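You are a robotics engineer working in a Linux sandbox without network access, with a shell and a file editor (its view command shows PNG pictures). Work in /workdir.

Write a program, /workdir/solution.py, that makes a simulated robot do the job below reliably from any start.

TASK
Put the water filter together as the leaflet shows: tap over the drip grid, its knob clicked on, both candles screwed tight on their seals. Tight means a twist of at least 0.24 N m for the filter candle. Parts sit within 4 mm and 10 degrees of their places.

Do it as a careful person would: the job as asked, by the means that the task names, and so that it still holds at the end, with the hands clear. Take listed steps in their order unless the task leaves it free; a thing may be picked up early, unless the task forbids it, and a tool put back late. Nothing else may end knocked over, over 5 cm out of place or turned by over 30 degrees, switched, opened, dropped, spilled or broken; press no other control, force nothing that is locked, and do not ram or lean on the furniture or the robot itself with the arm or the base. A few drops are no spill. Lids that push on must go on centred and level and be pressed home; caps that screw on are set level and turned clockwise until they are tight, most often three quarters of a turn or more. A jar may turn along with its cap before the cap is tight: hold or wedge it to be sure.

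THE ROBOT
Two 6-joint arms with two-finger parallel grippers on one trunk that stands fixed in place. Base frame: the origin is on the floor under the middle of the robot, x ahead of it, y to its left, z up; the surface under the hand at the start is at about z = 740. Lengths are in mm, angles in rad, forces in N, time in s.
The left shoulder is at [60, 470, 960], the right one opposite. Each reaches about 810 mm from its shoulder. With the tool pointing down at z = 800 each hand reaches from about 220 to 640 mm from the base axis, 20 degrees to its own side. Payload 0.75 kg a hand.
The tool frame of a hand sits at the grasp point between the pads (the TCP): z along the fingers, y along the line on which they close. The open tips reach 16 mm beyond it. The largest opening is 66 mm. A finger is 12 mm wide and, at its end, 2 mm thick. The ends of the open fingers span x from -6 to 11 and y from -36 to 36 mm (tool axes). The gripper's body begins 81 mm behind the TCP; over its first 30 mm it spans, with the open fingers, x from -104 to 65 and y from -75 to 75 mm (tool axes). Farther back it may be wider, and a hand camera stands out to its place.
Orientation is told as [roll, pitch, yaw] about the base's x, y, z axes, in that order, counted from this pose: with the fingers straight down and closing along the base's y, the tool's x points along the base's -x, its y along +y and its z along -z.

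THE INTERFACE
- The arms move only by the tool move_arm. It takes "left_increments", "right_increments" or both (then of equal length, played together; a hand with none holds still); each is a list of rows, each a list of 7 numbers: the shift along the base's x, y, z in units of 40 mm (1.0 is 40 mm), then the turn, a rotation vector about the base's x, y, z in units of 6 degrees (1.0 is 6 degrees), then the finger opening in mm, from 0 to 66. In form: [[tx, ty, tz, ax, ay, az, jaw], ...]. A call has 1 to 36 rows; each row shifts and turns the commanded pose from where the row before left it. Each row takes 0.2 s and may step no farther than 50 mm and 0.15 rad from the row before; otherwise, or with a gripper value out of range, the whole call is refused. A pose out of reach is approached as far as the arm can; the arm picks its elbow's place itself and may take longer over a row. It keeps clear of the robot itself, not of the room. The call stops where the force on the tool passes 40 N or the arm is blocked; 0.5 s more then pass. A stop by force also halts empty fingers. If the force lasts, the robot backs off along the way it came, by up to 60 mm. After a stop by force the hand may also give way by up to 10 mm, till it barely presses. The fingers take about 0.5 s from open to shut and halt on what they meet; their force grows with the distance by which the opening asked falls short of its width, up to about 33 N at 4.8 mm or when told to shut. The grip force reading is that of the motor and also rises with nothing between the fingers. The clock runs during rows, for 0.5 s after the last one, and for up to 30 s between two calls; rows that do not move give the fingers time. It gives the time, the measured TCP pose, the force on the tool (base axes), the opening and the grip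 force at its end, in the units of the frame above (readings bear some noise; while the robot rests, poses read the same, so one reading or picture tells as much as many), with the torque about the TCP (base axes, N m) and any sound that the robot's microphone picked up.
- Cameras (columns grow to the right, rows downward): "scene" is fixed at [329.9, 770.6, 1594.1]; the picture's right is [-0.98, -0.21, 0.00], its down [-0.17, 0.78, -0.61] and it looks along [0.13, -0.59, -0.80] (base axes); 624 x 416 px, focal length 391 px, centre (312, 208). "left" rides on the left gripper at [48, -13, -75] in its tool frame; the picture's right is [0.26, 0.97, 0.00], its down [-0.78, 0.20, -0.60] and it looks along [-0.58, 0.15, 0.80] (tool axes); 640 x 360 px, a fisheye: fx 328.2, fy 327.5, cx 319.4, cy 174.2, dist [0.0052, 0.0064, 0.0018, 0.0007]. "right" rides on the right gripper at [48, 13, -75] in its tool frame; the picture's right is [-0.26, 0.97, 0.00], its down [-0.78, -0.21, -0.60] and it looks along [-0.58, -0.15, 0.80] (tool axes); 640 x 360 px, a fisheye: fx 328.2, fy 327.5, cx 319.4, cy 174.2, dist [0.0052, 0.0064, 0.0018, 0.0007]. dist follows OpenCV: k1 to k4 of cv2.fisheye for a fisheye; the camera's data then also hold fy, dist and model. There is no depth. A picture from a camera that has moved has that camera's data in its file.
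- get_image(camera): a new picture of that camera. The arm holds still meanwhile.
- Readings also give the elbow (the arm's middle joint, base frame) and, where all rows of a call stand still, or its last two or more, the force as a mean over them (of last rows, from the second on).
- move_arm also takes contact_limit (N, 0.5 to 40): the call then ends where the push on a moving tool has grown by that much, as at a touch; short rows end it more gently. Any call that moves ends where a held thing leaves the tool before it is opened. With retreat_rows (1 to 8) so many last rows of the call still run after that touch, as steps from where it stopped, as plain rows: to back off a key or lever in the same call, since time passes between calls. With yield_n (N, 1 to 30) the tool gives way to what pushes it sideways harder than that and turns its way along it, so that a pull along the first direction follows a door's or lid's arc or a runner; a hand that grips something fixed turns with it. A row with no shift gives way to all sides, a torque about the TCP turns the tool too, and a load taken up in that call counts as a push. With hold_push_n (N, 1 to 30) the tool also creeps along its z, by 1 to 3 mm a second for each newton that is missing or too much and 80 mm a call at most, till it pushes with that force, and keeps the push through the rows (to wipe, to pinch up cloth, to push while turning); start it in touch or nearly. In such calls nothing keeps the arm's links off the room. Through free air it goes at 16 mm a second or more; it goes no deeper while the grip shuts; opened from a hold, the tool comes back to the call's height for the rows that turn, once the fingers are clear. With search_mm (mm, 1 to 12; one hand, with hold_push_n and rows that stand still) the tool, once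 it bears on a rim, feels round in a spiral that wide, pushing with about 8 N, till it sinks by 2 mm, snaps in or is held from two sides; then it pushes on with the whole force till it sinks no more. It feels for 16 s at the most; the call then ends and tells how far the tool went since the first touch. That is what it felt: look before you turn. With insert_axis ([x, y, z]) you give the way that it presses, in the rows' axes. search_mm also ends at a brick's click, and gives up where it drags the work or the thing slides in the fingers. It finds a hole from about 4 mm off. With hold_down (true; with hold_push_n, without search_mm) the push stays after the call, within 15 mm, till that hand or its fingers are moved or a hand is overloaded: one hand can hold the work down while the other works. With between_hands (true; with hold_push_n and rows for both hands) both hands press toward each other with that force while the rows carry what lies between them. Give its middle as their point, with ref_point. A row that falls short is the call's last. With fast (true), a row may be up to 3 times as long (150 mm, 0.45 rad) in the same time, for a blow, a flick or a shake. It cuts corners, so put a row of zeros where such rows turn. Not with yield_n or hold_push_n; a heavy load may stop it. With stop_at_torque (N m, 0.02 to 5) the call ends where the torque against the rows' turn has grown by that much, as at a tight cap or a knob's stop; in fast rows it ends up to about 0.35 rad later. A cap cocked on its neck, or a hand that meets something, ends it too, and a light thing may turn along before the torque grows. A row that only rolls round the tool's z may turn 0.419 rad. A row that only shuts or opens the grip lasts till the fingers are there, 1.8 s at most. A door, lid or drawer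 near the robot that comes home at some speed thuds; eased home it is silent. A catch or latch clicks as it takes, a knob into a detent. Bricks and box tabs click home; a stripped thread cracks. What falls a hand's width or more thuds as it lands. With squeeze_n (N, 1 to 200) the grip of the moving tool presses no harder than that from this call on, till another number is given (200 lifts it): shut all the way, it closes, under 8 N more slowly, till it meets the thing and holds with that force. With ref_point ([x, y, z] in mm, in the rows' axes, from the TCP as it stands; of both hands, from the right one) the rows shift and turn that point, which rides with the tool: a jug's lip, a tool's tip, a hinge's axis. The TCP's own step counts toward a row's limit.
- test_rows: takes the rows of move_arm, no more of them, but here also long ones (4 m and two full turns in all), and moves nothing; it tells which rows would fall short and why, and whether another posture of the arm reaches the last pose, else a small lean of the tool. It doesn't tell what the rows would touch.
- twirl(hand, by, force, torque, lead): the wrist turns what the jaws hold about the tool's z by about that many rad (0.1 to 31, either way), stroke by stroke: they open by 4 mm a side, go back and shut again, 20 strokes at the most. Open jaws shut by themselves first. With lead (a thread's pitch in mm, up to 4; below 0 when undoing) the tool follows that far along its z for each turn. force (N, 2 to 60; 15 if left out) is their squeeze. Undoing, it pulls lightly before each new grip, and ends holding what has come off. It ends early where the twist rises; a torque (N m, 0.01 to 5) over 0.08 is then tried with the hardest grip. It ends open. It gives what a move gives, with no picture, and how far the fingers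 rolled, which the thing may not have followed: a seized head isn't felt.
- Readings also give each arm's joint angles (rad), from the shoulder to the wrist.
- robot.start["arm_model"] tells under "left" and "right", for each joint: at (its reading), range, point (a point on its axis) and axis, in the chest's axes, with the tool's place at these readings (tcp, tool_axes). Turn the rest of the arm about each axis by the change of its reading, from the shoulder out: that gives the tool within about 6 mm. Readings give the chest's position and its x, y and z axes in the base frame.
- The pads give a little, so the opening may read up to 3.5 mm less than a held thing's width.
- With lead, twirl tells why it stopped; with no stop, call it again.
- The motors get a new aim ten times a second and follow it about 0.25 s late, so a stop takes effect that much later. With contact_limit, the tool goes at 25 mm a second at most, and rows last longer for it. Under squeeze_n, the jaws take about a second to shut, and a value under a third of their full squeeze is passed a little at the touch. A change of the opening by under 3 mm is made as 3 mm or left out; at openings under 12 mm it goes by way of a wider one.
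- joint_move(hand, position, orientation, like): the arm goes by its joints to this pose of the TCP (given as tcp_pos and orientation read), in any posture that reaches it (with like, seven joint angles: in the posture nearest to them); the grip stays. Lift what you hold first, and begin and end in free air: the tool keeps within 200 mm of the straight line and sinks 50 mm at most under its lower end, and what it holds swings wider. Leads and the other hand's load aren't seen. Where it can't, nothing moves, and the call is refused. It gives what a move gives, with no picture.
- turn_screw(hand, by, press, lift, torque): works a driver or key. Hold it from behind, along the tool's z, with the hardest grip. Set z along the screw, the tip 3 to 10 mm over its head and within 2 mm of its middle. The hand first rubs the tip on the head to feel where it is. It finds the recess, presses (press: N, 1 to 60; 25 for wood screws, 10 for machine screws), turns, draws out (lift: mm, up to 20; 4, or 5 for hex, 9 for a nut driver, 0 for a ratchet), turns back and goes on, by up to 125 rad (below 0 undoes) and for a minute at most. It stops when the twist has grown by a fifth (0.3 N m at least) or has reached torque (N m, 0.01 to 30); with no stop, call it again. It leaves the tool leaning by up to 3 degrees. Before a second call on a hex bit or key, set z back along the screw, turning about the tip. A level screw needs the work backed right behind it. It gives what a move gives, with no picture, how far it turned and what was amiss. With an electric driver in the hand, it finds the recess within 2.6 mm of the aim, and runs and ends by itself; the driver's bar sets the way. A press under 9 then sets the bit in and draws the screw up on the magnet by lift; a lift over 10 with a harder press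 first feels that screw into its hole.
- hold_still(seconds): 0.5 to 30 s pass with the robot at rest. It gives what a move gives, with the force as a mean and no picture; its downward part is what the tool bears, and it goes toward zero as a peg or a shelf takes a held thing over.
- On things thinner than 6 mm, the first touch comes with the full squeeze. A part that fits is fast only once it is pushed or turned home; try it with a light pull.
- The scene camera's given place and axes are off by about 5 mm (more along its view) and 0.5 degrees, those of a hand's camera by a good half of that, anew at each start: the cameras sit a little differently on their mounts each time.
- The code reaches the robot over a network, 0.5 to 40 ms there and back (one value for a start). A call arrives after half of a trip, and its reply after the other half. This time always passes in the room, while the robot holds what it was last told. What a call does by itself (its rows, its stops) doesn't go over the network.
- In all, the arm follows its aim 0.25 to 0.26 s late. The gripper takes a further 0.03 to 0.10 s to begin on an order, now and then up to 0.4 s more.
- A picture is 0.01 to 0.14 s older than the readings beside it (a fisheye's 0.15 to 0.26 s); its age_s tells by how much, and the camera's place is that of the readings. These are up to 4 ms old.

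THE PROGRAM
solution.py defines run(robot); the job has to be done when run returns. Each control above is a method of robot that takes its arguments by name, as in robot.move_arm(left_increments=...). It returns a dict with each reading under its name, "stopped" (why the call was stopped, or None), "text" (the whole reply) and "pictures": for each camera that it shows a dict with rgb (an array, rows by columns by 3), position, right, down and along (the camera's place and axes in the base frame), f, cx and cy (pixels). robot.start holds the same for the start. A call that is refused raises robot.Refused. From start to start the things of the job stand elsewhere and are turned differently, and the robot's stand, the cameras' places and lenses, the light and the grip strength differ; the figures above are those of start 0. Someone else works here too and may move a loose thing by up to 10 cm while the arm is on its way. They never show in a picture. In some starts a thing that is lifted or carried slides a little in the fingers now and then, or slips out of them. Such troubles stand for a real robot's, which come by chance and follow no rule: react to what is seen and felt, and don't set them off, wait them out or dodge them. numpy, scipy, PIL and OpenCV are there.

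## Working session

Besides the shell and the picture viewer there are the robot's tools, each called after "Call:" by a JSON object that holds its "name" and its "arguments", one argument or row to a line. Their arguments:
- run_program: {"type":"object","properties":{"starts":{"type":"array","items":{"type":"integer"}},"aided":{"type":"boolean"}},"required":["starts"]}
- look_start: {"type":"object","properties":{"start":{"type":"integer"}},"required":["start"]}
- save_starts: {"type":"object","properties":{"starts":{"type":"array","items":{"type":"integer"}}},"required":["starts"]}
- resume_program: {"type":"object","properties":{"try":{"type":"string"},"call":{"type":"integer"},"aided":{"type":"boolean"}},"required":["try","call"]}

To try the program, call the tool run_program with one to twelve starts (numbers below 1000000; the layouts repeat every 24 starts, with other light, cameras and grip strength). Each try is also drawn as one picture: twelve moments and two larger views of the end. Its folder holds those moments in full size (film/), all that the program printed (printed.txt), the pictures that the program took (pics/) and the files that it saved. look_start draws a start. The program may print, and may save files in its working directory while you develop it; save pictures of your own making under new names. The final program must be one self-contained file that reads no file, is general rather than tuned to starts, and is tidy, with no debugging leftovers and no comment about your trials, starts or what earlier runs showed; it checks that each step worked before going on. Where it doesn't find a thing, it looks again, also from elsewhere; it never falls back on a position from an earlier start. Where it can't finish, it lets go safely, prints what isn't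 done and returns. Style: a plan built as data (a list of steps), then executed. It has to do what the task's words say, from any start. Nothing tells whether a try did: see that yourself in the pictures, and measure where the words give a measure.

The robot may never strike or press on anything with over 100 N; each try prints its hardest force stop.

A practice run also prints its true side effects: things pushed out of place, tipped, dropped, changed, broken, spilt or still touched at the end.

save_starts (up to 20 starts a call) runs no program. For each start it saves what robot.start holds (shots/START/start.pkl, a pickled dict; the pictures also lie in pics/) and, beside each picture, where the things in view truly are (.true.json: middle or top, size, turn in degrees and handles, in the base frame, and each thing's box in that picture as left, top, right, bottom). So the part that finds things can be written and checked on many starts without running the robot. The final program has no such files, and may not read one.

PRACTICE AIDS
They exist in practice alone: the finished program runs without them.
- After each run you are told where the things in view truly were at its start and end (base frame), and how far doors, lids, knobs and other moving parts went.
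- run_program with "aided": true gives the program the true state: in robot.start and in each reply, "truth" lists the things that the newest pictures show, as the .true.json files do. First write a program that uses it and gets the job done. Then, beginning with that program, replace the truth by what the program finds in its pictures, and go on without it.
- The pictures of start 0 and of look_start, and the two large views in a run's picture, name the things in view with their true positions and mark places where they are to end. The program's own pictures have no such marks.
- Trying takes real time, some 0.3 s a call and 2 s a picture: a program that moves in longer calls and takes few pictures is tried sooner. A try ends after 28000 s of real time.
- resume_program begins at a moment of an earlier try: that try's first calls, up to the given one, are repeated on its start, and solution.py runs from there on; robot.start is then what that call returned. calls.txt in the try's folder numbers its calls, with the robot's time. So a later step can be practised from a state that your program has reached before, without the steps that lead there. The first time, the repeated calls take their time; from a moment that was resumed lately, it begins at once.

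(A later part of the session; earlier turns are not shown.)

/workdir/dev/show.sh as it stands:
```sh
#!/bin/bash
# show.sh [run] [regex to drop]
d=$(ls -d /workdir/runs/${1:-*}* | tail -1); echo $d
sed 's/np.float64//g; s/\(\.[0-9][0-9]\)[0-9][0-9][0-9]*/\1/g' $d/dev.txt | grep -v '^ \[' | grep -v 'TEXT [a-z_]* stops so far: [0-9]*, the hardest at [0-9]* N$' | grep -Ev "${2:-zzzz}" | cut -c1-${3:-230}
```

```bash
cd /workdir; ls runs/024_start10; cat runs/024_start10/printed.txt | tail -20; for s in 10 11 12 13 14 15 16 18; do dev/show.sh 024_start$s zzz 200 | grep -E 'runs|FAULT|PRINT|SEEK|stopped|RUMMAGE|FOUND_IN|SEARCH|heard' | cut -c1-170; done
```

```text
calls.txt
dev.txt
film
film.png
pics
printed.txt
snap
solution.py
state
Trouble in 'set a candle on the first stud': the right hand was stopped in row 7 (right hand): the held thing left the tool; the commanded pose is now the measured one
/workdir/runs/024_start10
   8 #3 SEARCH 0 1 2s ['stand', 'dish', 'lid'] stand 0.55 [624.  81.] 2.98; dish 0.42 [433. 506.] -0.00; lid 0.61 [ 409. -229.] -0.00
 206 #18 SEARCH 0 7 146s  stand 0.61 [623.  81.] 2.99; tap tank 0.51 [695. 316.] -3.12; dish 0.59 [428. 506.] -0.00; candle tank 0.67 [ 660. -151.] 1.37; lid 0.76 [ 405. 
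 268 #39 FAULT grid 0.19 [ 0.9 -0.2] tilt 0.005 yaw -155.9
 670 #192 FAULT tap tank 0.32 [1.1 0.8] tilt 0.006 yaw -1.6
 741 #217    TEXT move_arm heard: snap
 814 #247 FAULT cage 0.18 [ 0.8 -0.7] tilt 0.010 yaw 156.8
 889 #272 FAULT dish 0.35 [ 1.1 -1.2] tilt 0.006 yaw 35.7
 943 #292 FAULT cartridge 0.20 [0.9 0.6] tilt 0.010 yaw -173.3
1015 #316 FAULT candle tank 0.26 [ 0.8 -0.4] tilt 0.003 yaw -88.5
1103 #346 FAULT seal 1 0.13 [ 0.6 -0.3] tilt 0.005 yaw -128.5
1169 #368 FAULT seal 2 0.11 [ 0.5 -0.5] tilt 0.007 yaw -113.2
1188 #376    TEXT move_arm stopped in row 7 (right hand): the held thing left the tool; the commanded pose is now the measured one
1188 #376   mv r 4 [ 603 -310  829] err [2.2 0.1 2.1] [ 0 -2 -4 -2 -4 -1] F [-10  -1  -1] w 0.0  stopped in row 7 (right hand): the held thing left the tool; the comma
1188 #376 PRINT Trouble in 'set a candle on the first stud': the right hand was stopped in row 7 (right hand): the held thing left the tool; the commanded pose is now the
1250 #404 FAULT candle 1 0.19 [0.4 9.9] tilt 0.006 yaw -172.7
1415 #462 SEEK ['lid']
1428 #465 SEARCH 0 2 1s ['lid'] lid 0.78 [ 424. -359.] 0.00
1480 #483 FAULT candle 2 0.21 [0.4 9.9] tilt 0.004 yaw -158.3
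1668 #537 SEEK ['lid']
1679 #540 SEARCH 0 2 1s ['lid'] lid 0.77 [ 423. -359.] -0.00
1750 #561 FAULT lid 0.35 [0.6 1.2] tilt 0.002 yaw -173.3
/workdir/runs/024_start11
   9 #3 SEARCH 0 1 2s ['stand', 'dish', 'lid'] stand 0.55 [608.  58.] -3.10; lid 0.54 [438. 503.] 0.00
 206 #18 SEARCH 0 7 145s  stand 0.59 [607.  62.] -3.09; tap tank 0.43 [702. 314.] 3.09; dish 0.59 [426. 481.] 0.00; candle tank 0.63 [ 683. -157.] 1.49; lid 0.79 [ 423. -
 265 #40 FAULT grid 0.14 [ 0.6 -1.2] tilt 0.002 yaw -167.2
 268 #41 SEEK ['cage']
 278 #44 SEARCH 0 2 1s ['cage'] cage 0.71 [461. 227.] 0.00
 510 #135 PRINT Trouble in 'set the tap tank on the stand, its tap over the grid': the tap tank is not where it was
 582 #170 FAULT tap tank 0.30 [ 1.2 -0.8] tilt 0.003 yaw -1.5
 653 #199    TEXT move_arm heard: snap
 719 #228 FAULT cage 0.20 [ 0.9 -0.6] tilt 0.008 yaw -177.6
 782 #252 FAULT dish 0.35 [ 1.6 -1.1] tilt 0.002 yaw 16.3
 838 #274 FAULT cartridge 0.18 [0.8 0.3] tilt 0.006 yaw 152.0
 906 #299 FAULT candle tank 0.20 [ 0.9 -0.1] tilt 0.003 yaw -86.8
 968 #320 FAULT seal 1 0.11 [ 0.5 -1. ] tilt 0.009 yaw -148.1
1033 #345 FAULT seal 2 0.16 [ 0.7 -1.5] tilt 0.004 yaw -118.2
1083 #365 FAULT candle 1 0.35 [ 0.9 10.4] tilt 0.006 yaw -162.7
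1265 #438 FAULT candle 2 0.14 [0.3 9.7] tilt 0.003 yaw -163.8
1472 #514 FAULT lid 0.58 [2.6 0.8] tilt 0.003 yaw -178.5
/workdir/runs/024_start12
   9 #3 SEARCH 0 1 2s ['stand', 'dish', 'lid'] stand 0.56 [625. 106.] -2.90; dish 0.49 [411. 499.] -0.00; lid 0.60 [ 433. -284.] -0.00
 206 #18 SEARCH 0 7 144s  stand 0.61 [629. 105.] -2.91; tap tank 0.54 [679. 329.] 3.08; dish 0.60 [414. 500.] -0.00; candle tank 0.67 [ 659. -153.] 1.70; lid 0.74 [ 437. 
 265 #37 FAULT grid 0.07 [ 0.2 -0.4] tilt 0.004 yaw 166.2
 322 #62    TEXT move_arm stopped in row 7 (right hand): the held thing left the tool; the commanded pose is now the measured one
 322 #62   mv r 4 [473 -84 830] err [1.3 0.8 2.3] [ 0 -1 -6 -1  1 -2] F [2 3 0] w 0.0  stopped in row 7 (right hand): the held thing left the tool; the comma
 322 #62 PRINT Trouble in 'draw the stand within reach of both hands': the right hand was stopped in row 7 (right hand): the held thing left the tool; the commanded pose 
 581 #164 FAULT tap tank 0.16 [ 0.7 -0.1] tilt 0.003 yaw 0.2
 656 #193    TEXT move_arm heard: snap
 726 #221 FAULT cage 0.29 [ 0.4 -1.3] tilt 0.016 yaw 152.0
 790 #246 FAULT dish 0.23 [ 0.3 -0.8] tilt 0.004 yaw 0.9
 845 #266 FAULT cartridge 0.15 [0.7 0.3] tilt 0.006 yaw 166.5
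 910 #286 FAULT candle tank 0.24 [ 0.6 -0.4] tilt 0.002 yaw -88.4
 982 #309 FAULT seal 1 0.10 [ 0.4 -0.5] tilt 0.009 yaw -73.8
 985 #310 SEEK ['lid']
 996 #313 SEARCH 0 2 1s ['lid'] lid 0.79 [ 420. -360.] -0.00
1058 #337 FAULT seal 2 0.25 [ 1.1 -0.3] tilt 0.005 yaw -133.3
1121 #361 FAULT candle 1 0.18 [0.7 9.8] tilt 0.002 yaw -163.2
1272 #416 SEEK ['lid']
1281 #419 SEARCH 0 2 1s ['lid'] lid 0.78 [ 419. -360.] -0.00
1329 #440 FAULT candle 2 0.22 [ 0.2 10. ] tilt 0.005 yaw -148.1
1490 #497 SEEK ['lid']
1498 #500 SEARCH 0 2 1s ['lid'] lid 0.79 [ 419. -361.] -0.00
1555 #518 FAULT lid 0.37 [1.7 1.2] tilt 0.001 yaw 166.6
/workdir/runs/024_start13
   9 #3 SEARCH 0 1 3s ['stand', 'dish', 'lid'] stand 0.57 [636.  95.] 2.98; dish 0.52 [387. 456.] 0.00; lid 0.60 [ 432. -295.] -0.00
 216 #18 SEARCH 0 7 149s  stand 0.61 [643.  92.] 2.97; tap tank 0.51 [674. 332.] 3.11; dish 0.59 [394. 457.] -0.00; candle tank 0.66 [ 673. -162.] 1.50; lid 0.75 [ 439. -
 278 #41 FAULT grid 0.36 [1.6 1.1] tilt 0.004 yaw -170.5
 576 #153 FAULT tap tank 0.33 [1.3 0. ] tilt 0.006 yaw -0.6
 650 #179    TEXT move_arm heard: snap
 723 #210 FAULT cage 0.32 [ 0.8 -0.9] tilt 0.018 yaw -171.1
 790 #233 FAULT dish 0.29 [ 1.2 -1.1] tilt 0.005 yaw 38.7
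 881 #266 FAULT cartridge 0.18 [ 0.8 -0.3] tilt 0.006 yaw -171.0
 951 #289 FAULT candle tank 0.14 [ 0.6 -0.1] tilt 0.003 yaw -86.6
1021 #313 FAULT seal 1 0.14 [ 0.6 -0.5] tilt 0.009 yaw -171.6
1092 #338 FAULT seal 2 0.12 [ 0.5 -0.6] tilt 0.009 yaw -66.0
1143 #356 FAULT candle 1 0.20 [0.3 9.9] tilt 0.006 yaw -171.1
1310 #417 SEEK ['lid']
1321 #420 SEARCH 0 2 1s ['lid'] lid 0.78 [ 434. -362.] -0.00
1370 #440 FAULT candle 2 0.13 [0.4 9.7] tilt 0.004 yaw -155.8
1560 #496 SEEK ['lid']
1573 #499 SEARCH 0 2 1s ['lid'] lid 0.78 [ 435. -362.] -0.00
1637 #518 FAULT lid 0.42 [1.6 1.5] tilt 0.001 yaw -171.0
/workdir/runs/024_start14
   9 #3 SEARCH 0 1 2s ['stand', 'dish', 'lid'] dish 0.57 [367. 601.] 0.00
 206 #18 SEARCH 0 7 142s  stand 0.58 [594. 291.] -3.11; tap tank 0.50 [623. 493.] 3.13; dish 0.62 [371. 603.] -0.00; candle tank 0.53 [622.  75.] 1.48; lid 0.73 [ 361. -1
 268 #40 FAULT grid 0.17 [ 0.8 -0.9] tilt 0.004 yaw -168.0
 425 #89 PRINT Trouble in 'draw the stand within reach of both hands': the cage is not where it was
 436 #96 SEEK ['cage']
 445 #99 SEARCH 0 2 1s ['cage'] cage 0.69 [318.  50.] 0.00
 889 #251 FAULT tap tank 0.54 [ 0.5 -0.1] tilt 0.004 yaw -2.8
 971 #277    TEXT move_arm heard: snap
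1041 #304 FAULT cage 0.49 [ 0.6 -0.7] tilt 0.027 yaw -169.5
1107 #327 FAULT dish 0.26 [ 1.2 -0.3] tilt 0.003 yaw -49.8
1159 #347 FAULT cartridge 0.24 [0.7 0.8] tilt 0.005 yaw 176.0
1214 #369 FAULT candle tank 0.25 [ 0.5 -0.9] tilt 0.005 yaw -86.7
1282 #396 FAULT seal 1 0.14 [ 0.6 -0.4] tilt 0.008 yaw -95.2
1350 #418 FAULT seal 2 0.16 [ 0.7 -0.5] tilt 0.008 yaw 55.5
1423 #439 FAULT candle 1 0.09 [0.4 9.4] tilt 0.004 yaw 145.8
1632 #511 FAULT candle 2 0.19 [0.5 9.9] tilt 0.003 yaw -170.1
1934 #603 FAULT lid 0.46 [ 2.1 -0.1] tilt 0.006 yaw 159.7
/workdir/runs/024_start15
   9 #3 SEARCH 0 1 3s ['stand', 'dish', 'lid'] stand 0.58 [641. 111.] 2.98; lid 0.63 [ 415. -239.] 0.00
 195 #18 SEARCH 0 7 133s  stand 0.61 [638. 114.] 2.99; tap tank 0.51 [685. 347.] -3.09; dish 0.61 [429. 471.] 0.00; candle tank 0.70 [ 650. -159.] 1.63; lid 0.76 [ 410. -
 251 #39 FAULT grid 0.22 [ 1.  -0.2] tilt 0.002 yaw -156.4
 606 #179 FAULT tap tank 0.24 [ 1.  -0.5] tilt 0.001 yaw -1.2
 668 #203    TEXT move_arm heard: snap
 733 #230 FAULT cage 0.34 [ 1. -1.] tilt 0.019 yaw 179.3
 820 #263 FAULT dish 0.31 [ 1.2 -1.2] tilt 0.006 yaw 27.5
 877 #284 FAULT cartridge 0.19 [0.8 0.2] tilt 0.006 yaw -165.7
 949 #310 FAULT candle tank 0.13 [ 0.5 -0.8] tilt 0.002 yaw -87.7
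1016 #333 FAULT seal 1 0.15 [ 0.7 -0.5] tilt 0.007 yaw -136.8
1082 #359 FAULT seal 2 0.14 [ 0.6 -0.3] tilt 0.005 yaw 163.5
1133 #378 FAULT candle 1 0.24 [ 0.4 10. ] tilt 0.002 yaw 179.1
1264 #434 SEEK ['lid']
1276 #437 SEARCH 0 2 1s ['lid'] lid 0.76 [ 458. -349.] 0.00
1330 #461 FAULT candle 2 0.14 [0.1 9.7] tilt 0.001 yaw -136.3
1514 #533 FAULT lid 0.48 [0.4 1.7] tilt 0.003 yaw -167.3
/workdir/runs/024_start16
  10 #3 SEARCH 0 1 2s ['stand', 'dish', 'lid'] stand 0.59 [681. 124.] -3.08; lid 0.58 [ 447. -247.] 0.00
 191 #18 SEARCH 0 7 128s  stand 0.62 [675. 129.] -3.06; tap tank 0.53 [691. 364.] 3.12; dish 0.62 [409. 454.] -0.00; candle tank 0.66 [ 668. -144.] 1.54; lid 0.76 [ 440. 
 253 #41 FAULT grid 0.09 [ 0.4 -0.7] tilt 0.005 yaw 175.9
 664 #202 FAULT tap tank 0.55 [ 1.2 -0.2] tilt 0.001 yaw -2.8
 738 #227    TEXT move_arm heard: snap
 810 #255 FAULT cage 0.38 [ 1.2 -0.4] tilt 0.021 yaw 143.1
 880 #280 FAULT dish 1.01 [1.5 0.3] tilt 0.018 yaw 7.9
 880 #280 FAULT dish 1.01 [1.5 0.3] tilt 0.018 yaw 7.9
 934 #300 FAULT dish 0.61 [1.  0.1] tilt 0.011 yaw 8.2
1045 #344 FAULT cartridge 0.19 [0.9 0. ] tilt 0.008 yaw 173.4
1103 #363 FAULT candle tank 0.13 [ 0.6 -0.5] tilt 0.002 yaw -87.4
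1168 #386 FAULT seal 1 0.28 [ 1.2 -0.6] tilt 0.009 yaw -171.9
1230 #413 FAULT seal 2 0.12 [ 0.5 -0.7] tilt 0.007 yaw -142.3
1280 #435 FAULT candle 1 0.25 [ 0.8 10.1] tilt 0.004 yaw -172.2
1422 #489 SEEK ['candle 2', 'lid']
1433 #492 SEARCH 0 2 2s ['candle', 'lid'] lid 0.62 [ 445. -366.] -0.00; candle 0.64 [ 532. -506.] 0.00
1482 #512 FAULT candle 2 0.20 [0.2 9.9] tilt 0.003 yaw -127.9
1652 #567 SEEK ['lid']
1663 #570 SEARCH 0 2 1s ['lid'] lid 0.76 [ 444. -367.] -0.00
1730 #590 FAULT lid 0.28 [1.3 0.8] tilt 0.004 yaw 173.2
/workdir/runs/024_start18
   9 #3 SEARCH 0 1 1s ['stand', 'dish', 'lid'] stand 0.55 [618. 129.] 2.94; dish 0.55 [374. 490.] -0.00; lid 0.59 [ 391. -208.] 0.00
 205 #18 SEARCH 0 7 144s  stand 0.60 [619. 129.] 2.94; tap tank 0.56 [630. 389.] 3.11; dish 0.61 [374. 489.] -0.00; candle tank 0.65 [ 639. -110.] 1.53; lid 0.73 [ 386. -
 257 #40 FAULT grid 0.22 [ 1.  -1.3] tilt 0.007 yaw -168.0
 427 #101 PRINT Trouble in 'draw the stand within reach of both hands': the candle 1 is not where it was
 439 #108 SEEK ['candle 1']
 448 #111 SEARCH 0 2 2s ['candle'] candle 0.67 [326. -72.] 0.00
 681 #205 FAULT tap tank 0.15 [ 0.4 -0.1] tilt 0.003 yaw -0.1
 753 #234    TEXT move_arm heard: snap
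 821 #261 FAULT cage 0.37 [ 1.  -1.1] tilt 0.021 yaw 174.6
 899 #286 FAULT dish 0.22 [ 1.  -1.3] tilt 0.001 yaw -20.7
 981 #318 FAULT cartridge 0.17 [0.4 0.6] tilt 0.006 yaw -170.6
1044 #339 FAULT candle tank 0.22 [ 1.  -0.2] tilt 0.001 yaw -87.5
1101 #362 FAULT seal 1 0.14 [ 0.6 -0.4] tilt 0.010 yaw -125.5
1174 #388 FAULT seal 2 0.10 [ 0.5 -0.3] tilt 0.006 yaw 99.7
1233 #412 FAULT candle 1 0.18 [0.3 9.8] tilt 0.002 yaw 175.1
1402 #468 SEEK ['lid']
1412 #471 SEARCH 0 2 1s ['lid'] lid 0.75 [ 391. -367.] -0.00
1462 #490 FAULT candle 2 0.17 [0.3 9.8] tilt 0.002 yaw -155.9
1650 #546 SEEK ['lid']
1659 #549 SEARCH 0 2 1s ['lid'] lid 0.75 [ 390. -367.] -0.00
1729 #571 FAULT lid 0.45 [0.8 1.6] tilt 0.002 yaw -168.1
```

```bash
cd /workdir && for s in 10 11 12 13 14 15 16 18; do echo == $s; dev/show.sh 024_start$s zzz 200 | awk '/TIGHTEN/{if(l)print l; l=""} / roll /{ match($0,/T \[[^]]*\]/); t=substr($0,RSTART+3,RLENGTH-4); n=split(t,a," "); l=l" "a[n]} END{print l}'; dev/show.sh 024_start$s zzz 200 | tail -14 | grep TRUE; done
```

```text
== 10
 0. 0.03 0.08 0. 0.07 0.05 0.08 0.05 0. 0.06 0.06 0.04 0.04 0.1 0.07 0.12 0.1 0.1 0.08 0.09 0.06 0.1 0.04 0.08 0.06 0.2 0.43 0.67 0.04 0. 0.08 0. 0.07 0.05 0.07 0.11 -0.01 0.07 0.07 0.06 0.11 0.1 0.08 0.06 0.06 0.04 0.07 0.08 0.04 0.06 0.07 0.1 0.06 0.15 0.3 0.41 0.53
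1758 #565    TRUE filter stand [340.0, -125.0, 776.0] -97.0 0 [740.0, 812.0]
1758 #565    TRUE drip grid [247.0, -114.0, 755.0] 94.0 0 [746.0, 764.0]
1758 #565    TRUE tap tank [347.0, -127.0, 861.0] -96.0 0 [802.0, 920.0]
1758 #565    TRUE stone cage [373.0, -131.0, 848.0] 48.0 0 [814.0, 882.0]
1758 #565    TRUE middle dish [372.0, -130.0, 928.0] -47.0 0 [912.0, 944.0]
1758 #565    TRUE carbon cartridge [372.0, -130.0, 909.0] 97.0 0 [884.0, 935.0]
1758 #565    TRUE candle tank [371.0, -131.0, 983.0] -97.0 0 [935.0, 1031.0]
1758 #565    TRUE filter lid [370.0, -131.0, 1045.0] 91.0 0 [1023.0, 1068.0]
1758 #565    TRUE tap knob [246.0, -116.0, 859.0] 130.0 0 [850.0, 868.0]
1758 #565    TRUE filter candle [376.0, -89.0, 992.0] 50.0 0 [956.0, 1028.0]
== 11
 0.02 -0.03 0.07 -0.03 0.06 0.1 0.04 0.05 -0.03 0.03 0.04 0.05 0.08 0.1 0.09 0.11 0.08 0.1 0.09 0.09 0.05 0.07 0.12 0.11 0.09 0.12 0.24 0.36 0.44 0.08 -0.01 0.08 0. 0.05 0.09 0.01 0.1 -0.03 0.06 0.08 0.09 0.09 0.08 0.09 0.12 0.12 0.1 0.11 0.08 0.08 0.06 0.09 0.05 0.11 0.09 0.09 0.14 0.22 0.32 0.45
1478 #518    TRUE filter stand [349.0, -134.0, 776.0] -92.0 0 [740.0, 812.0]
1478 #518    TRUE drip grid [255.0, -132.0, 755.0] 119.0 0 [746.0, 764.0]
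1478 #518    TRUE tap tank [359.0, -133.0, 861.0] -93.0 0 [802.0, 920.0]
1478 #518    TRUE middle dish [386.0, -134.0, 928.0] -60.0 0 [912.0, 944.0]
1478 #518    TRUE carbon cartridge [386.0, -135.0, 909.0] 79.0 0 [884.0, 935.0]
1478 #518    TRUE candle tank [386.0, -136.0, 983.0] -91.0 0 [935.0, 1031.0]
1478 #518    TRUE filter lid [386.0, -136.0, 1045.0] 90.0 0 [1023.0, 1068.0]
1478 #518    TRUE tap knob [257.0, -129.0, 859.0] 140.0 0 [850.0, 868.0]
1478 #518    TRUE filter candle [385.0, -178.0, 992.0] 87.0 0 [956.0, 1028.0]
== 12
 0.11 -0.04 0.06 -0.03 0.08 0.15 0.01 0.05 0.03 0.02 0.06 0.05 0.11 0.14 0.04 0.08 0.03 0.04 0.09 0.1 0.04 0.05 0.08 0.07 0.05 0.19 0.33 0.41 0.6 0.02 -0.01 0.02 -0.04 0.08 -0.01 0.04 0.06 0. 0.08 0.05 0.01 0.07 0.06 0.03 0.03 0.05 0.09 0.05 0.06 0.05 0.08 0.1 0.04 0.06 0.21 0.26 0.43 0.56
1563 #522    TRUE filter stand [354.0, -136.0, 776.0] -77.0 0 [740.0, 812.0]
1563 #522    TRUE drip grid [262.0, -158.0, 755.0] 87.0 0 [746.0, 764.0]
1563 #522    TRUE tap tank [361.0, -134.0, 861.0] -76.0 0 [802.0, 920.0]
1563 #522    TRUE stone cage [386.0, -127.0, 848.0] 56.0 0 [814.0, 882.0]
1563 #522    TRUE middle dish [385.0, -127.0, 928.0] -75.0 0 [912.0, 944.0]
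1563 #522    TRUE carbon cartridge [384.0, -126.0, 909.0] 91.0 0 [884.0, 935.0]
1563 #522    TRUE candle tank [384.0, -127.0, 983.0] -75.0 0 [935.0, 1031.0]
1563 #522    TRUE filter lid [385.0, -127.0, 1045.0] 90.0 0 [1023.0, 1068.0]
1563 #522    TRUE tap knob [262.0, -157.0, 859.0] 119.0 0 [850.0, 868.0]
1563 #522    TRUE filter candle [373.0, -86.0, 992.0] 104.0 0 [956.0, 1028.0]
== 13
 0.05 -0.06 0.02 -0.04 -0.01 0.04 0.11 0.03 -0.03 0.09 0.1 0.04 0.04 0.04 0.09 0.04 0.06 0.04 0.07 0.05 0.08 0.09 0.04 0.06 0.08 0.1 0.04 0.07 0.03 0.14 0.24 0.37 0.53 0.02 0.02 0.06 0.01 0.11 0.03 0.08 0.07 0.02 0.05 0.13 0.07 0.04 0.07 0.07 0.06 0.12 0.07 0.1 0.04 0.05 0.06 0.05 0.06 0.1 0.1 0.4 0.41 0.5
1645 #522    TRUE filter stand [355.0, -117.0, 776.0] -99.0 0 [740.0, 812.0]
1645 #522    TRUE drip grid [261.0, -102.0, 755.0] 91.0 0 [746.0, 764.0]
1645 #522    TRUE tap tank [362.0, -119.0, 861.0] -100.0 0 [802.0, 920.0]
1645 #522    TRUE stone cage [388.0, -125.0, 848.0] 115.0 0 [814.0, 882.0]
1645 #522    TRUE middle dish [387.0, -125.0, 928.0] -61.0 0 [912.0, 944.0]
1645 #522    TRUE carbon cartridge [388.0, -126.0, 909.0] 101.0 0 [884.0, 935.0]
1645 #522    TRUE candle tank [386.0, -126.0, 983.0] -98.0 0 [935.0, 1031.0]
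1645 #522    TRUE filter lid [387.0, -127.0, 1045.0] 99.0 0 [1023.0, 1068.0]
1645 #522    TRUE tap knob [262.0, -101.0, 859.0] 104.0 0 [850.0, 868.0]
1645 #522    TRUE filter candle [380.0, -167.0, 992.0] 114.0 0 [956.0, 1028.0]
1645 #522    TRUE filter candle [392.0, -84.0, 992.0] 48.0 0 [956.0, 1028.0]
== 14
 0.03 -0.02 0.07 -0.02 0.04 0.06 0.05 0.05 -0.06 0.06 0.05 0.08 0.07 0.07 0.09 0.09 0.07 0.09 0.1 0.11 0.09 0.05 0.09 0.1 0.09 0.05 0.11 0.08 0.11 0.21 0.35 0.51 0.02 -0.02 0.03 0.01 0.09 0.06 0.05 0.1 0.03 0.07 0.06 0.09 0.06 0.08 0.1 0.06 0.05 0.05 0.1 0.08 0.06 0.09 0.06 0.09 0.06 0.17 0.39 0.5
1943 #607    TRUE filter stand [341.0, -138.0, 776.0] -86.0 0 [740.0, 812.0]
1943 #607    TRUE drip grid [247.0, -145.0, 755.0] 105.0 0 [746.0, 764.0]
1943 #607    TRUE tap tank [348.0, -137.0, 861.0] -87.0 0 [802.0, 920.0]
1943 #607    TRUE stone cage [374.0, -136.0, 848.0] 73.0 0 [814.0, 882.0]
1943 #607    TRUE middle dish [373.0, -134.0, 928.0] -144.0 0 [912.0, 944.0]
1943 #607    TRUE candle tank [373.0, -134.0, 983.0] -82.0 0 [935.0, 1031.0]
1943 #607    TRUE filter lid [371.0, -135.0, 1045.0] 85.0 0 [1023.0, 1068.0]
1943 #607    TRUE tap knob [246.0, -143.0, 859.0] 146.0 0 [850.0, 868.0]
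1943 #607    TRUE filter candle [367.0, -92.0, 992.0] 4.0 0 [956.0, 1028.0]
== 15
 0.04 -0.05 0.07 0. 0.08 0.04 0.07 0.11 -0.02 0.06 0.06 0.07 0.07 0.1 0.08 0.1 0.15 0.05 0.11 0.07 0.05 0.07 0.07 0.01 0.07 0.17 0.33 0.5 0.04 -0.01 0.07 0.01 0.05 0.04 0.04 0.07 0. 0.06 0.09 0.08 0.13 0.11 0.08 0.07 0.06 0.09 0.09 0.09 0.1 0.09 0.08 0.06 0.09 0.17 0.42 0.56
1522 #537    TRUE filter stand [336.0, -130.0, 776.0] -105.0 0 [740.0, 812.0]
1522 #537    TRUE drip grid [244.0, -106.0, 755.0] 128.0 0 [746.0, 764.0]
1522 #537    TRUE tap tank [343.0, -131.0, 861.0] -104.0 0 [802.0, 920.0]
1522 #537    TRUE stone cage [369.0, -138.0, 848.0] 68.0 0 [814.0, 882.0]
1522 #537    TRUE middle dish [369.0, -137.0, 928.0] -71.0 0 [912.0, 944.0]
1522 #537    TRUE carbon cartridge [370.0, -137.0, 909.0] 71.0 0 [884.0, 935.0]
1522 #537    TRUE candle tank [369.0, -138.0, 983.0] -102.0 0 [935.0, 1031.0]
1522 #537    TRUE filter lid [371.0, -137.0, 1045.0] 93.0 0 [1023.0, 1068.0]
1522 #537    TRUE tap knob [245.0, -106.0, 859.0] 115.0 0 [850.0, 868.0]
1522 #537    TRUE filter candle [378.0, -96.0, 992.0] 33.0 0 [956.0, 1028.0]
1522 #537    TRUE filter candle [361.0, -179.0, 992.0] 81.0 0 [956.0, 1028.0]
== 16
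 0.04 0. 0.07 -0.01 0.04 0.04 0.06 0.06 0.02 0.1 0.08 0.07 0.1 0.08 0.08 0.06 0.08 0.02 0.06 0.04 0.08 0.04 0.07 0.08 0.08 0.14 0.33 0.47 0.03 0.03 0.01 -0.03 0.02 0.05 0. 0.1 -0.01 0.06 0.05 0.07 0.06 0.07 0.08 0.08 0.1 0.07 0.08 0.1 0.1 0.1 0.1 0.09 0.09 0.23 0.32 0.45
1738 #594    TRUE filter stand [338.0, -144.0, 776.0] -84.0 0 [740.0, 812.0]
1738 #594    TRUE drip grid [243.0, -153.0, 755.0] 68.0 0 [746.0, 764.0]
1738 #594    TRUE tap tank [346.0, -142.0, 861.0] -84.0 0 [802.0, 920.0]
1738 #594    TRUE stone cage [373.0, -139.0, 848.0] 42.0 0 [814.0, 882.0]
1738 #594    TRUE middle dish [373.0, -138.0, 928.0] -76.0 0 [912.0, 944.0]
1738 #594    TRUE carbon cartridge [373.0, -138.0, 909.0] 70.0 0 [884.0, 935.0]
1738 #594    TRUE candle tank [373.0, -138.0, 983.0] -79.0 0 [935.0, 1031.0]
1738 #594    TRUE filter lid [373.0, -138.0, 1045.0] 94.0 0 [1023.0, 1068.0]
1738 #594    TRUE tap knob [245.0, -153.0, 859.0] 108.0 0 [850.0, 868.0]
1738 #594    TRUE filter candle [381.0, -179.0, 992.0] 111.0 0 [956.0, 1028.0]
1738 #594    TRUE filter candle [364.0, -97.0, 992.0] 107.0 0 [956.0, 1028.0]
== 18
 0.01 0.02 0.04 0. 0.07 0.06 0.09 0.09 -0.01 0.07 0.05 0.08 0.06 0.08 0.07 0.05 0.07 0.03 0.09 0.07 0.08 0.07 0.04 0.07 0.05 0.13 0.34 0.6 0.05 0. 0.07 0.01 0.07 0.01 0.05 0.06 -0.01 0.11 0.1 0.08 0.06 0.09 0.06 0.08 0.07 0.07 0.08 0.07 0.05 0.07 0.05 0.05 0.03 0.08 0.24 0.34 0.44
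1736 #575    TRUE filter stand [341.0, -126.0, 776.0] -102.0 0 [740.0, 812.0]
1736 #575    TRUE drip grid [249.0, -106.0, 755.0] 71.0 0 [746.0, 764.0]
1736 #575    TRUE tap tank [348.0, -130.0, 861.0] -101.0 0 [802.0, 920.0]
1736 #575    TRUE stone cage [373.0, -135.0, 848.0] 54.0 0 [814.0, 882.0]
1736 #575    TRUE middle dish [373.0, -136.0, 928.0] -121.0 0 [912.0, 944.0]
1736 #575    TRUE carbon cartridge [373.0, -136.0, 909.0] 105.0 0 [884.0, 935.0]
1736 #575    TRUE candle tank [372.0, -136.0, 983.0] -100.0 0 [935.0, 1031.0]
1736 #575    TRUE filter lid [372.0, -138.0, 1045.0] 92.0 0 [1023.0, 1068.0]
1736 #575    TRUE tap knob [248.0, -110.0, 859.0] 172.0 0 [850.0, 868.0]
1736 #575    TRUE filter candle [380.0, -95.0, 992.0] 54.0 0 [956.0, 1028.0]
1736 #575    TRUE filter candle [365.0, -178.0, 992.0] 86.0 0 [956.0, 1028.0]
```

View /workdir/runs/024_start14/film.png

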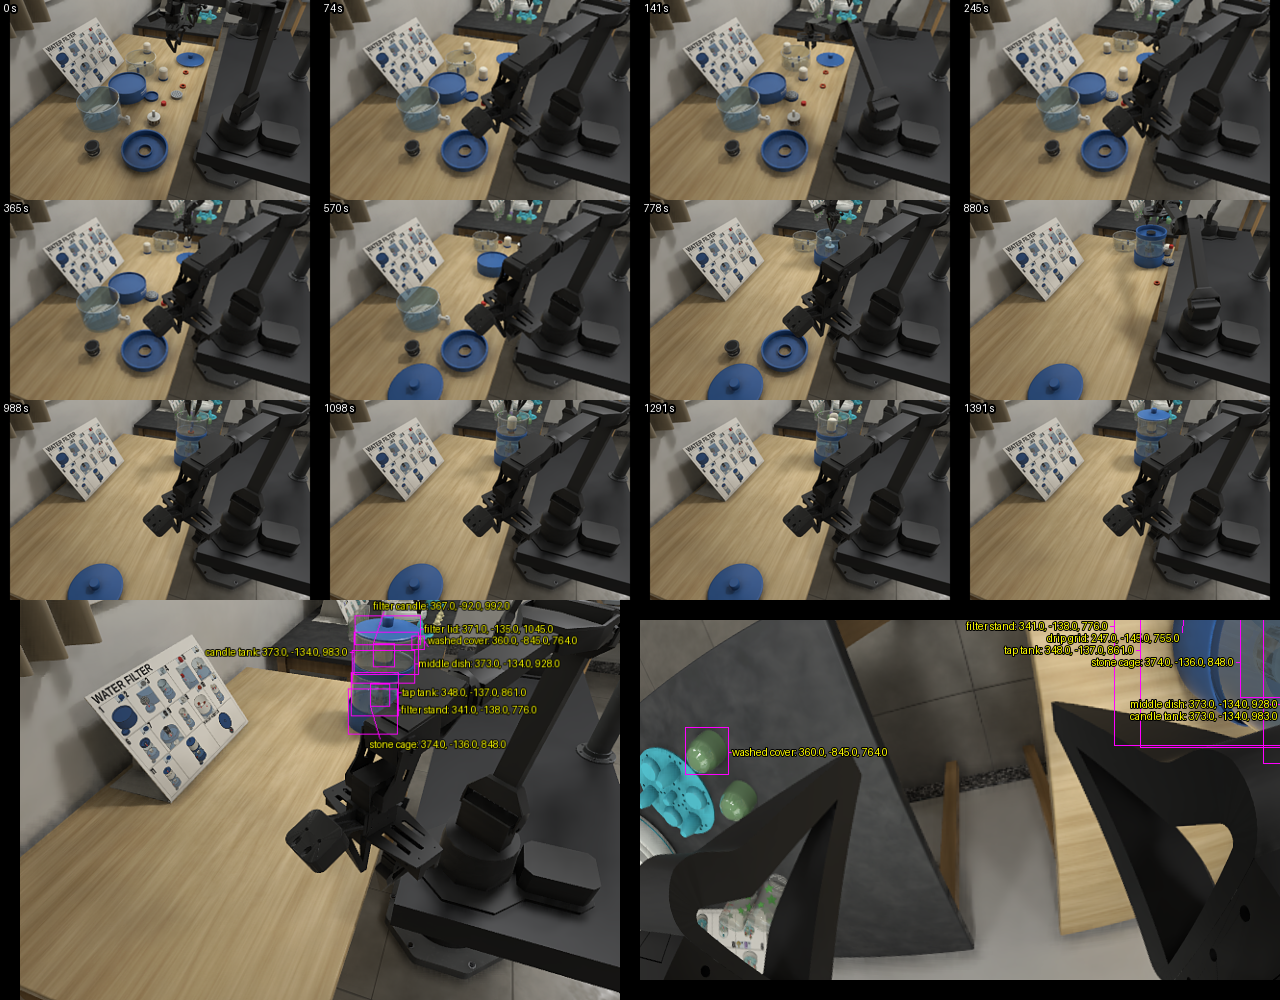

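```bash
cd /workdir && dev/show.sh 024_start11 zzz 330 | sed -n '/STEP 3/,/FAULT tap/p' | head -50; echo; dev/show.sh 024_start16 zzz 330 | sed -n '/STEP 6/,/STEP 7/p' | grep -v ' mv ' 
```

```text
 502 #132 STEP 3 set the tap tank on the stand, its tap over the grid clock 
 504 #133   look36 s [ 0.7 -0.5 -0.3] [1. 1. 0.] stand:148/0.59/a16 m0.3 e3.7,1.2,0.2 y-1.1; grid:18/0.58 m0.3 e3.5,3.2,-0.1
 504 #133 INSERT tap tank
 504 #133 PICK tap tank Grasp(hand='left', bearing=3.14, side=1, lean=0.52)
 507 #134   mv l 18 [603 308 889] err [-1.8  1.  -2.9] [-1  3  4 -3  4  0] F [-15   1  -4] w 21.5  
 510 #135   look37 left [-1.  -0.3 -3. ] [ 3. 12. -1.] candle tank:184/0.37/a25 m0.1 e3.7,-1.0,0.2; tap tank:148/0.23 m4.7 e10.4,-5.4,0.1 y-0.5; stand:9/0.04 m0.0 e3.8,1.2,0.1 y-1.1
 510 #135   look38 left [-0.1 -0.1 -0.3] [-0.  1.  0.] candle tank:184/0.38/a26 m0.0 e3.7,-1.0,0.1; tap tank:145/0.20 m1.5 e9.9,-4.0,0.1 y-0.5; stand:6/0.21 m0.0 e3.8,1.2,0.1 y-1.1
 510 #135 PRINT Trouble in 'set the tap tank on the stand, its tap over the grid': the tap tank is not where it was
 510 #135 EMPTY_HANDS
 515 #139   mv l 9 [603 310 957] err [-0.2 -1.3 -2. ] [ 3  6 -5 -3  4  3] F [-3  1 -3] w 31.4  
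 519 #140   mv l 21 [ 190  695 1011] err [-0.6 -1.   4.2] [ -3 -15  -1   4   2  -1] F [-3 -3 -1] w 31.4  
 522 #142   look39 s [ 0.3 -0.2  0.1] [ 0.  0. -0.] stand:148/0.59/a15 m0.1 e3.7,1.2,0.1 y-1.1; tap tank:119/0.55/a16 m1.3 e9.0,-3.0,0.1 y-1.2; grid:18/0.59 m0.1 e3.4,3.1,-0.1
 522 #142 STUDY stand right
 524 #143   mv r 14 [ 278 -178  953] err [-0.3  0.1  0.7] [ 1 -2  0 -1  1  1] F [ 2  5 -2] w 65.9  
 527 #144   look40 right [0.  0.7 0.6] [ 1. -3.  1.] stand:409/0.53/a50 m0.1 e3.7,1.1,0.2 y-0.8; grid:71/0.80 m0.9 e3.3,2.2,0.1
 527 #144 INSERT tap tank
 529 #145   mv r 14 [ 328 -475 1010] err [-0.9 -0.7  0.9] [-2 -7  3 -1 -1  0] F [-4 -1 -3] w 65.9  
 530 #146 PICK tap tank Grasp(hand='left', bearing=3.14, side=1, lean=0.52)
 535 #147   mv l 22 [607 308 891] err [ 0.7 -0.8  2.9] [ 2 -3 -5 -3  1  4] F [-6  1 -1] w 21.5  
 537 #148   look41 left [ 0.3  0.  -0.4] [-0. -1.  3.] tap tank:160/0.37 m0.5 e8.6,-2.8,0.1 y-1.6; stand:12/0.60 m0.0 e3.7,1.1,0.2 y-0.8
 538 #149   mv l 4 [605 308 871] err [ 1.4 -0.3  5.3] [ 0 -6 -7 -1  4  5] F [-14   2   0] w 21.5  
 540 #150   mv l 2 [605 308 871] err [-0.9  0.3 -1.8] [ 1  2  1 -3  2  3] F [7 0 0] w 21.5  
 541 #151   mv l 5 [604 308 845] err [-1.3  0.3 -2.9] [ 1  3  3 -4  0 -4] F [13 -2  0] w 21.5  
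 541 #152   mv l 1 [604 308 845] err [-0.2  0.7 -2.1] [ 0  2  2 -3 -3  1] F [-8  0 -2] w 21.5  
 542 #153   mv l 1 [604 308 845] err [ 0.4 -0.1 -1.3] [ 0  3  0  1 -3 -1] F [8 0 0] w 21.5  
 545 #155   mv l 4 [605 308 866] err [-0.6 -0.1 -6.3] [  0   6   9   1 -12  -5] F [19 -3 -6] w 2.7  
 547 #156   look42 left [-0.1 -0.8  0.6] [-2.  0. -1.] tap tank*:80/0.51 m1.6 e8.8,-0.8,1.4 y0.3; stand:20/0.67/a15 m0.0 e3.7,1.1,0.2 y-0.7; grid:8/0.72 m0.1 e3.3,2.2,0.0
 556 #158   mv l 36 [ 295 -141  939] err [ 1.1 -3.6 12.8] [  1  -6 -23  -2   2   0] F [  4 -12   0] w 2.7  
 559 #159   look43 left [ 0.5 -0.4  1.7] [-6. -3.  1.] stand:125/0.32 m0.0 e3.7,1.0,0.3 y-0.7; tap tank*:86/0.46 m1.8 e5.0,2.5,0.4 y0.9 t1.6/2
 562 #160   mv l 6 [ 293 -141  922] err [ 1.8 -1.7  6.7] [ -1  -1 -18  -3   7  -1] F [-6 12 -4] w 2.7  
 564 #161   look44 left [-0.1  0.1 -1.1] [2. 2. 0.] stand:102/0.19 m0.0 e3.7,1.1,0.2 y-0.7; tap tank*:90/0.45 m0.4 e5.4,3.4,-0.5 y1.2 t0.3/1
 566 #162   mv l 2 [ 293 -141  922] err [ 0.4  0.4 -3.4] [ -1   1  10   2 -10   1] F [-5 12 -8] w 2.7  
 567 #163   mv l 1 [ 293 -141  922] err [ 0.1  1.1 -2.7] [ 0  0  8 -4 -3  2] F [ 3 -5 -3] w 2.7  
 568 #164   mv l 1 [ 294 -141  922] err [-1.  -1.7  2.2] [ 0  0 -6  8  0 -1] F [  6 -16   0] w 2.7  
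 569 #165   mv l 1 [ 293 -141  922] err [-0.5  0.7  0.3] [ 0  0 -3  0  8 -1] F [-2  6 -4] w 2.7  
 569 #165 offered [ 1.2 14.1]
 569 #165 LOWER tap tank [[-1.   -0.03  0.  ]
 575 #166   mv l 26 [ 293 -141  906] err [1.7 0.7 0.8] [-2 -5  7 -1 -7 -2] F [  7 -14  -2] w 2.7 push 
 575 #166 lowered [ 2.2 -0.8]
 575 #166 LEAVE tap tank
 578 #168   mv l 6 [ 295 -140  951] err [-0.6  0.3 -4.4] [  1  12 -12  -1  14   2] F [-2  6 -2] w 10.6  
 578 #168 STUDY tap tank left
 580 #169   mv l 9 [ 262  -43 1012] err [-1.2  0.7 -7.8] [ 0 11  4  5  5  0] F [  6 -18   5] w 65.5  
 582 #170   look45 left [ 0.9  0.2 -0.1] [ 0. -1.  2.] tap tank:372/0.63/a37 m3.7 e3.8,0.4,-0.7 y-0.5; stand:264/0.51 m0.4 e3.6,1.2,0.3 y0.0; grid:7/0.60 m0.2 e3.2,2.4,0.1
 582 #170 FAULT tap tank 0.30 [ 1.2 -0.8] tilt 0.003 yaw -1.5

 810 #255 STEP 6 set the middle dish on the tap tank clock 
 812 #256   look65 s [-0.  -0.  -0.1] [ 0. -0. -0.] tap tank:90/0.52 m0.0 e8.4,1.0,0.3 y0.5; stand:49/0.54 m0.0 e8.4,0.7,0.6 y0.6; cage:31/0.71 m0.1 e8.3,0.6,0.1
 812 #256 INSERT dish
 816 #258 PICK dish Grasp(hand='left', bearing=5.75, side=1, lean=0.52)
 821 #260   look66 left [-0.1 -0.  -0.5] [0. 0. 0.] dish:268/0.51 m0.4 e4.1,0.0,-0.1
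 831 #266   look67 left [-0.1  0.  -0. ] [0. 0. 0.] dish*:221/0.41 m1.6 e3.7,0.5,0.5 t1.2/1
 847 #269   look68 left [-1.2 -0.4  0.9] [-2.  1. -2.] dish*:219/0.45 m1.1 e6.3,0.2,-0.1 t1.2/1; knob:30/0.58 m0.5 e7.7,1.2,-0.3; tap tank:27/0.58 m0.2 e8.6,1.0,0.2 y0.3; stand:13/0.62 m0.0 e8.4,0.7,0.6 y0.6
 852 #271   look69 left [ 0.4  0.4 -0. ] [1. 0. 1.] dish*:217/0.46 m0.1 e7.0,0.9,-0.9 t0.5/1; knob:56/0.66 m0.7 e7.8,0.5,-0.4; tap tank:37/0.58 m0.1 e8.6,0.9,0.2 y0.6; stand:16/0.33 m0.1 e8.4,0.7,0.6 y0.7
 860 #275 offered [ 0.7 12.1]
 860 #275 LOWER dish [[-0.97  0.26  0.  ]
 870 #276 lowered [1.4 1.4]
 870 #276 LEAVE dish
 874 #278 STUDY dish left
 880 #280   look70 left [ 0.9  0.5 -0.7] [3. 1. 3.] dish:372/0.60 m1.1 e8.1,-0.5,-1.5 t1.0/1; stand:52/0.48 m0.2 e8.4,0.8,0.6 y0.6; tap tank:45/0.38 m0.5 e8.2,0.5,0.2 y0.5
 880 #280 FAULT dish 1.01 [1.5 0.3] tilt 0.018 yaw 7.9
 880 #280    TRUE tap tank [345.0, -144.0, 861.0] -85.0 0 [802.0, 920.0]
 880 #280    TRUE middle dish [371.0, -142.0, 930.0] -76.0 1 [912.0, 948.0]
 880 #280 FAULT dish 1.01 [1.5 0.3] tilt 0.018 yaw 7.9
 880 #280    TRUE tap tank [345.0, -144.0, 861.0] -85.0 0 [802.0, 920.0]
 880 #280    TRUE middle dish [371.0, -142.0, 930.0] -76.0 1 [912.0, 948.0]
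 880 #280 INSERT dish
 887 #282 PICK dish Grasp(hand='right', bearing=2.61, side=-1, lean=0)
 892 #284   look71 right [-0.2  0.2 -0.4] [0. 1. 1.] dish:296/0.50 m1.1 e7.4,0.4,-1.0 t1.1/1; stand:107/0.61 m0.2 e8.2,0.9,0.6 y0.6; cage:6/0.32 m0.4 e8.7,0.0,-0.0
 904 #289   look72 right [ 0.4 -0.3  0. ] [-0. -1. -1.] dish*:201/0.42 m3.1 e8.1,0.6,-0.5 t1.9/2; stand:54/0.68 m0.1 e8.2,0.9,0.6 y0.6; tap tank:22/0.37 m0.2 e7.8,0.7,0.2 y0.5
 908 #291   look73 right [-0.2  0.  -0.1] [-0.  1.  0.] dish*:203/0.49 m0.4 e8.0,0.6,0.7; stand:52/0.69 m0.1 e8.2,0.9,0.6 y0.6; tap tank:29/0.50 m0.1 e7.8,0.8,0.2 y0.5
 913 #293   look74 right [-0.1 -0.2 -0.4] [-1.  1. -0.] dish*:203/0.50 m0.1 e7.9,0.5,-0.2 t0.1/1; stand:52/0.69 m0.1 e8.3,0.9,0.6 y0.6; tap tank:22/0.34 m0.1 e7.9,0.9,0.2 y0.5
 916 #295 offered [ 0.3 11.3]
 916 #295 LOWER dish [[-0.97  0.25  0.  ]
 926 #296 lowered [ 2.3 -0.6]
 926 #296 LEAVE dish
 929 #298 STUDY dish right
 934 #300   look75 right [-0.   0.3  0.3] [ 3. -0.  1.] dish:370/0.61 m1.1 e7.8,0.2,0.3; cage:27/0.65 m0.8 e8.0,0.0,-0.0
 934 #300 FAULT dish 0.61 [1.  0.1] tilt 0.011 yaw 8.2
 934 #300    TRUE tap tank [345.0, -144.0, 861.0] -84.0 0 [802.0, 920.0]
 934 #300    TRUE middle dish [370.0, -142.0, 928.0] -76.0 0 [912.0, 944.0]
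 934 #300 === STATE 300 before step 7
 934 #300 STEP 7 hang the cartridge in the dish clock 
```

```bash
cd /workdir && dev/show.sh 024_start13 zzz 400 | grep -E 'lid|STEP' | sed -n '/STEP 10/,$p' | head -40; dev/show.sh 024_start16 zzz 400 | grep -E 'lid:|candle 2:|STEP' | sed -n '/STEP 11/,/STEP 13/p'
```

```text
1021 #313 STEP 10 put a seal on the second stud clock 
1092 #338 STEP 11 set a candle on the first stud clock 
1143 #356 STEP 12 screw the first candle tight clock 
1184 #367   look94 right [-0.7  0.6 -0.1] [-0.  1.  1.] candle tank:147/0.48 m3.3 e-2.6,-3.3,1.0; candle 1:143/0.65 m1.9 e-4.2,-3.4,1.6; dish:56/0.53 m2.7 e-3.5,-3.0,0.4; lid:48/0.18 m0.0 e-5.8,-2.3,-0.1
1207 #375   look95 right [-0.1  0.3 -0.5] [-1. -0.  0.] candle tank:146/0.49 m1.2 e-2.0,-3.4,1.1; candle 1:141/0.67 m1.3 e-4.4,-3.5,1.0; dish:56/0.54 m1.4 e-3.1,-3.3,0.4; lid:47/0.16 m0.0 e-5.8,-2.3,-0.1
1238 #385   look96 right [-0.3  0.1  0.4] [ 0. -1.  0.] candle 1:144/0.69 m1.5 e-3.0,-4.1,1.4; candle tank:138/0.42 m1.4 e-0.7,-4.0,1.1; dish:60/0.55 m1.3 e-1.9,-3.7,0.4; lid:48/0.18 m0.0 e-5.8,-2.3,-0.1
1307 #416 STEP 13 set a candle on the second stud clock 
1310 #417 SEEK ['lid']
1310 #417    TRUE filter lid [440.0, -359.0, 762.0] 99.0 0 [740.0, 785.0]
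1321 #420 SEARCH 0 2 1s ['lid'] lid 0.78 [ 434. -362.] -0.00
1356 #434   look104 right [-0.2 -0.3 -0.1] [-2.  1.  0.] candle tank:162/0.56 m0.1 e-5.2,-3.6,1.0; candle 2*:134/0.79 m0.0 e-5.5,-3.0,2.0; dish:59/0.66 m0.1 e-5.6,-3.8,0.3; lid:38/0.83 m0.5 e-6.1,-2.2,-0.0; candle 1:19/0.77 m0.2 e-5.5,-4.0,1.0
1370 #440 STEP 14 screw the second candle tight clock 
1411 #452   look108 right [ 0.4 -0.2  0.1] [-0. -2. -1.] candle 2:142/0.59 m1.8 e-3.9,-4.5,1.4; candle tank:131/0.43 m2.1 e-6.6,-4.6,1.0; candle 1:107/0.59 m4.8 e-9.8,-3.7,0.9; lid:60/0.15 m0.0 e-5.9,-2.2,-0.0; dish:31/0.68 m1.8 e-6.9,-4.7,0.3
1446 #459   look109 right [-1.2  0.2 -0.7] [-2.  5.  0.] candle 2:140/0.58 m1.6 e-5.4,-4.3,0.8; candle tank:120/0.40 m0.9 e-6.7,-3.7,1.0; candle 1:97/0.55 m3.4 e-7.4,-4.0,0.9; lid:57/0.79 m0.8 e-5.2,-2.2,-0.1; dish:28/0.69 m0.7 e-6.2,-3.8,0.4
1482 #469   look110 right [ 0.1 -0.1  0.1] [-0. -1. -0.] candle 2:140/0.59 m1.9 e-3.5,-4.6,1.1; candle tank:118/0.40 m0.1 e-6.7,-3.8,1.0; candle 1:111/0.60 m2.0 e-9.5,-3.8,0.9; lid:58/0.14 m0.0 e-5.2,-2.2,-0.1; dish:29/0.72 m0.1 e-7.4,-3.9,0.4
1556 #495 STEP 15 put the lid on clock 
1560 #496 SEEK ['lid']
1560 #496    TRUE filter lid [440.0, -359.0, 762.0] 99.0 0 [740.0, 785.0]
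1573 #499 SEARCH 0 2 1s ['lid'] lid 0.78 [ 435. -362.] -0.00
1573 #499 INSERT lid
1573 #499 PICK lid Grasp(hand='right', bearing=5.23, side=1, lean=0)
1579 #501   look115 right [0.1 0.4 0.5] [ 1. -1.  0.] lid:123/0.67 m1.1 e-5.5,-1.9,-0.0; stand:23/0.59 m0.3 e-6.0,-4.0,0.7 y-0.2
1589 #506   look116 right [-0.2 -0.4 -0.5] [-1.  2. -0.] lid*:107/0.62 m0.5 e-6.6,-3.3,-0.7; stand:19/0.35 m0.2 e-6.0,-3.8,0.8 y-0.2
1599 #508   look117 right [ 0.  0. -0.] [-0.  0.  0.] lid*:108/0.62 m0.1 e-4.1,-2.9,0.9
1605 #510   look118 right [ 0.  0. -0.] [-0. -0.  0.] lid*:108/0.63 m0.0 e-4.5,-2.9,0.1
1609 #513 LOWER lid [[ 1.  0.  0.]
1627 #514 LEAVE lid
1632 #516 STUDY lid right
1637 #518   look119 right [ 0.   0.1 -0.2] [-1.  0.  0.] lid:153/0.76 m2.0 e-4.6,-3.2,-0.3; dish:15/0.76 m0.1 e-4.4,-3.4,0.4
1637 #518 FAULT lid 0.42 [1.6 1.5] tilt 0.001 yaw -171.0
1637 #518    TRUE filter lid [387.0, -127.0, 1045.0] 99.0 0 [1023.0, 1068.0]
1637 #518 STEP 16 take the hands away clock 
1640 #519   look120 s [ 0. -0. -0.] [ 0. -0.  0.] stand:88/0.59/a11 m0.1 e-6.1,-3.9,0.8 y-0.2; dish:60/0.65 m0.5 e-4.8,-3.7,0.4; lid:59/0.76 m1.2 e-4.9,-4.4,-1.5; candle tank:24/0.26 m0.9 e-2.9,-4.0,1.1; tap tank:22/0.38 m0.3 e-4.8,-5.9,0.7 y-0.8; candle 1:16/0.42 m1.3 e-1.7,-4.3,1.0; cage:15/0.70 m0.3 e-5.3,-4.6,0.3; knob:13/0.78 m0.7 e-5.3,-4.5,0.7; grid:13/0.64 m0.1 e-5.9,-3.9,0.5
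1645 #522    TRUE filter lid [387.0, -127.0, 1045.0] 99.0 0 [1023.0, 1068.0]
1230 #413 STEP 11 set a candle on the first stud clock 
1280 #435 STEP 12 screw the first candle tight clock 
1317 #446   look112 right [-0.3 -0.3  0.3] [-0.  1. -0.] candle 1:153/0.59 m1.6 e7.3,1.3,1.0; candle tank:130/0.36 m2.2 e9.6,1.9,0.5; lid:47/0.12 m0.0 e9.4,1.3,-0.2; seal 2:49/0.23 m3.8 e12.6,2.6,0.1; dish:31/0.48 m2.8 e10.0,2.1,-0.1; candle 2:29/0.03 m0.0 e10.6,1.9,0.1
1340 #453   look113 right [-0.  -0.1  0.2] [-0. -1. -0.] candle 1:156/0.60 m0.7 e7.4,1.1,0.4; candle tank:132/0.46/a12 m1.4 e11.6,2.9,0.5; seal 2:52/0.75 m2.6 e14.8,2.9,0.1; lid:46/0.16 m0.0 e9.4,1.3,-0.2; dish:32/0.59 m0.9 e10.8,2.5,-0.1; candle 2:28/0.02 m0.0 e10.6,1.9,0.1
1366 #463   look114 right [ 0.1 -0.1  0.3] [ 0. -1. -0.] candle 1:148/0.63 m0.9 e7.5,1.9,0.7; candle tank:130/0.45/a9 m1.1 e10.8,2.5,0.5; seal 2:47/0.78 m1.9 e14.0,3.3,0.1; lid:45/0.17 m0.0 e9.4,1.3,-0.2; dish:34/0.55 m0.7 e10.2,2.7,-0.1; candle 2:27/0.06 m0.0 e10.6,1.9,0.1
1420 #488 STEP 13 set a candle on the second stud clock 
```

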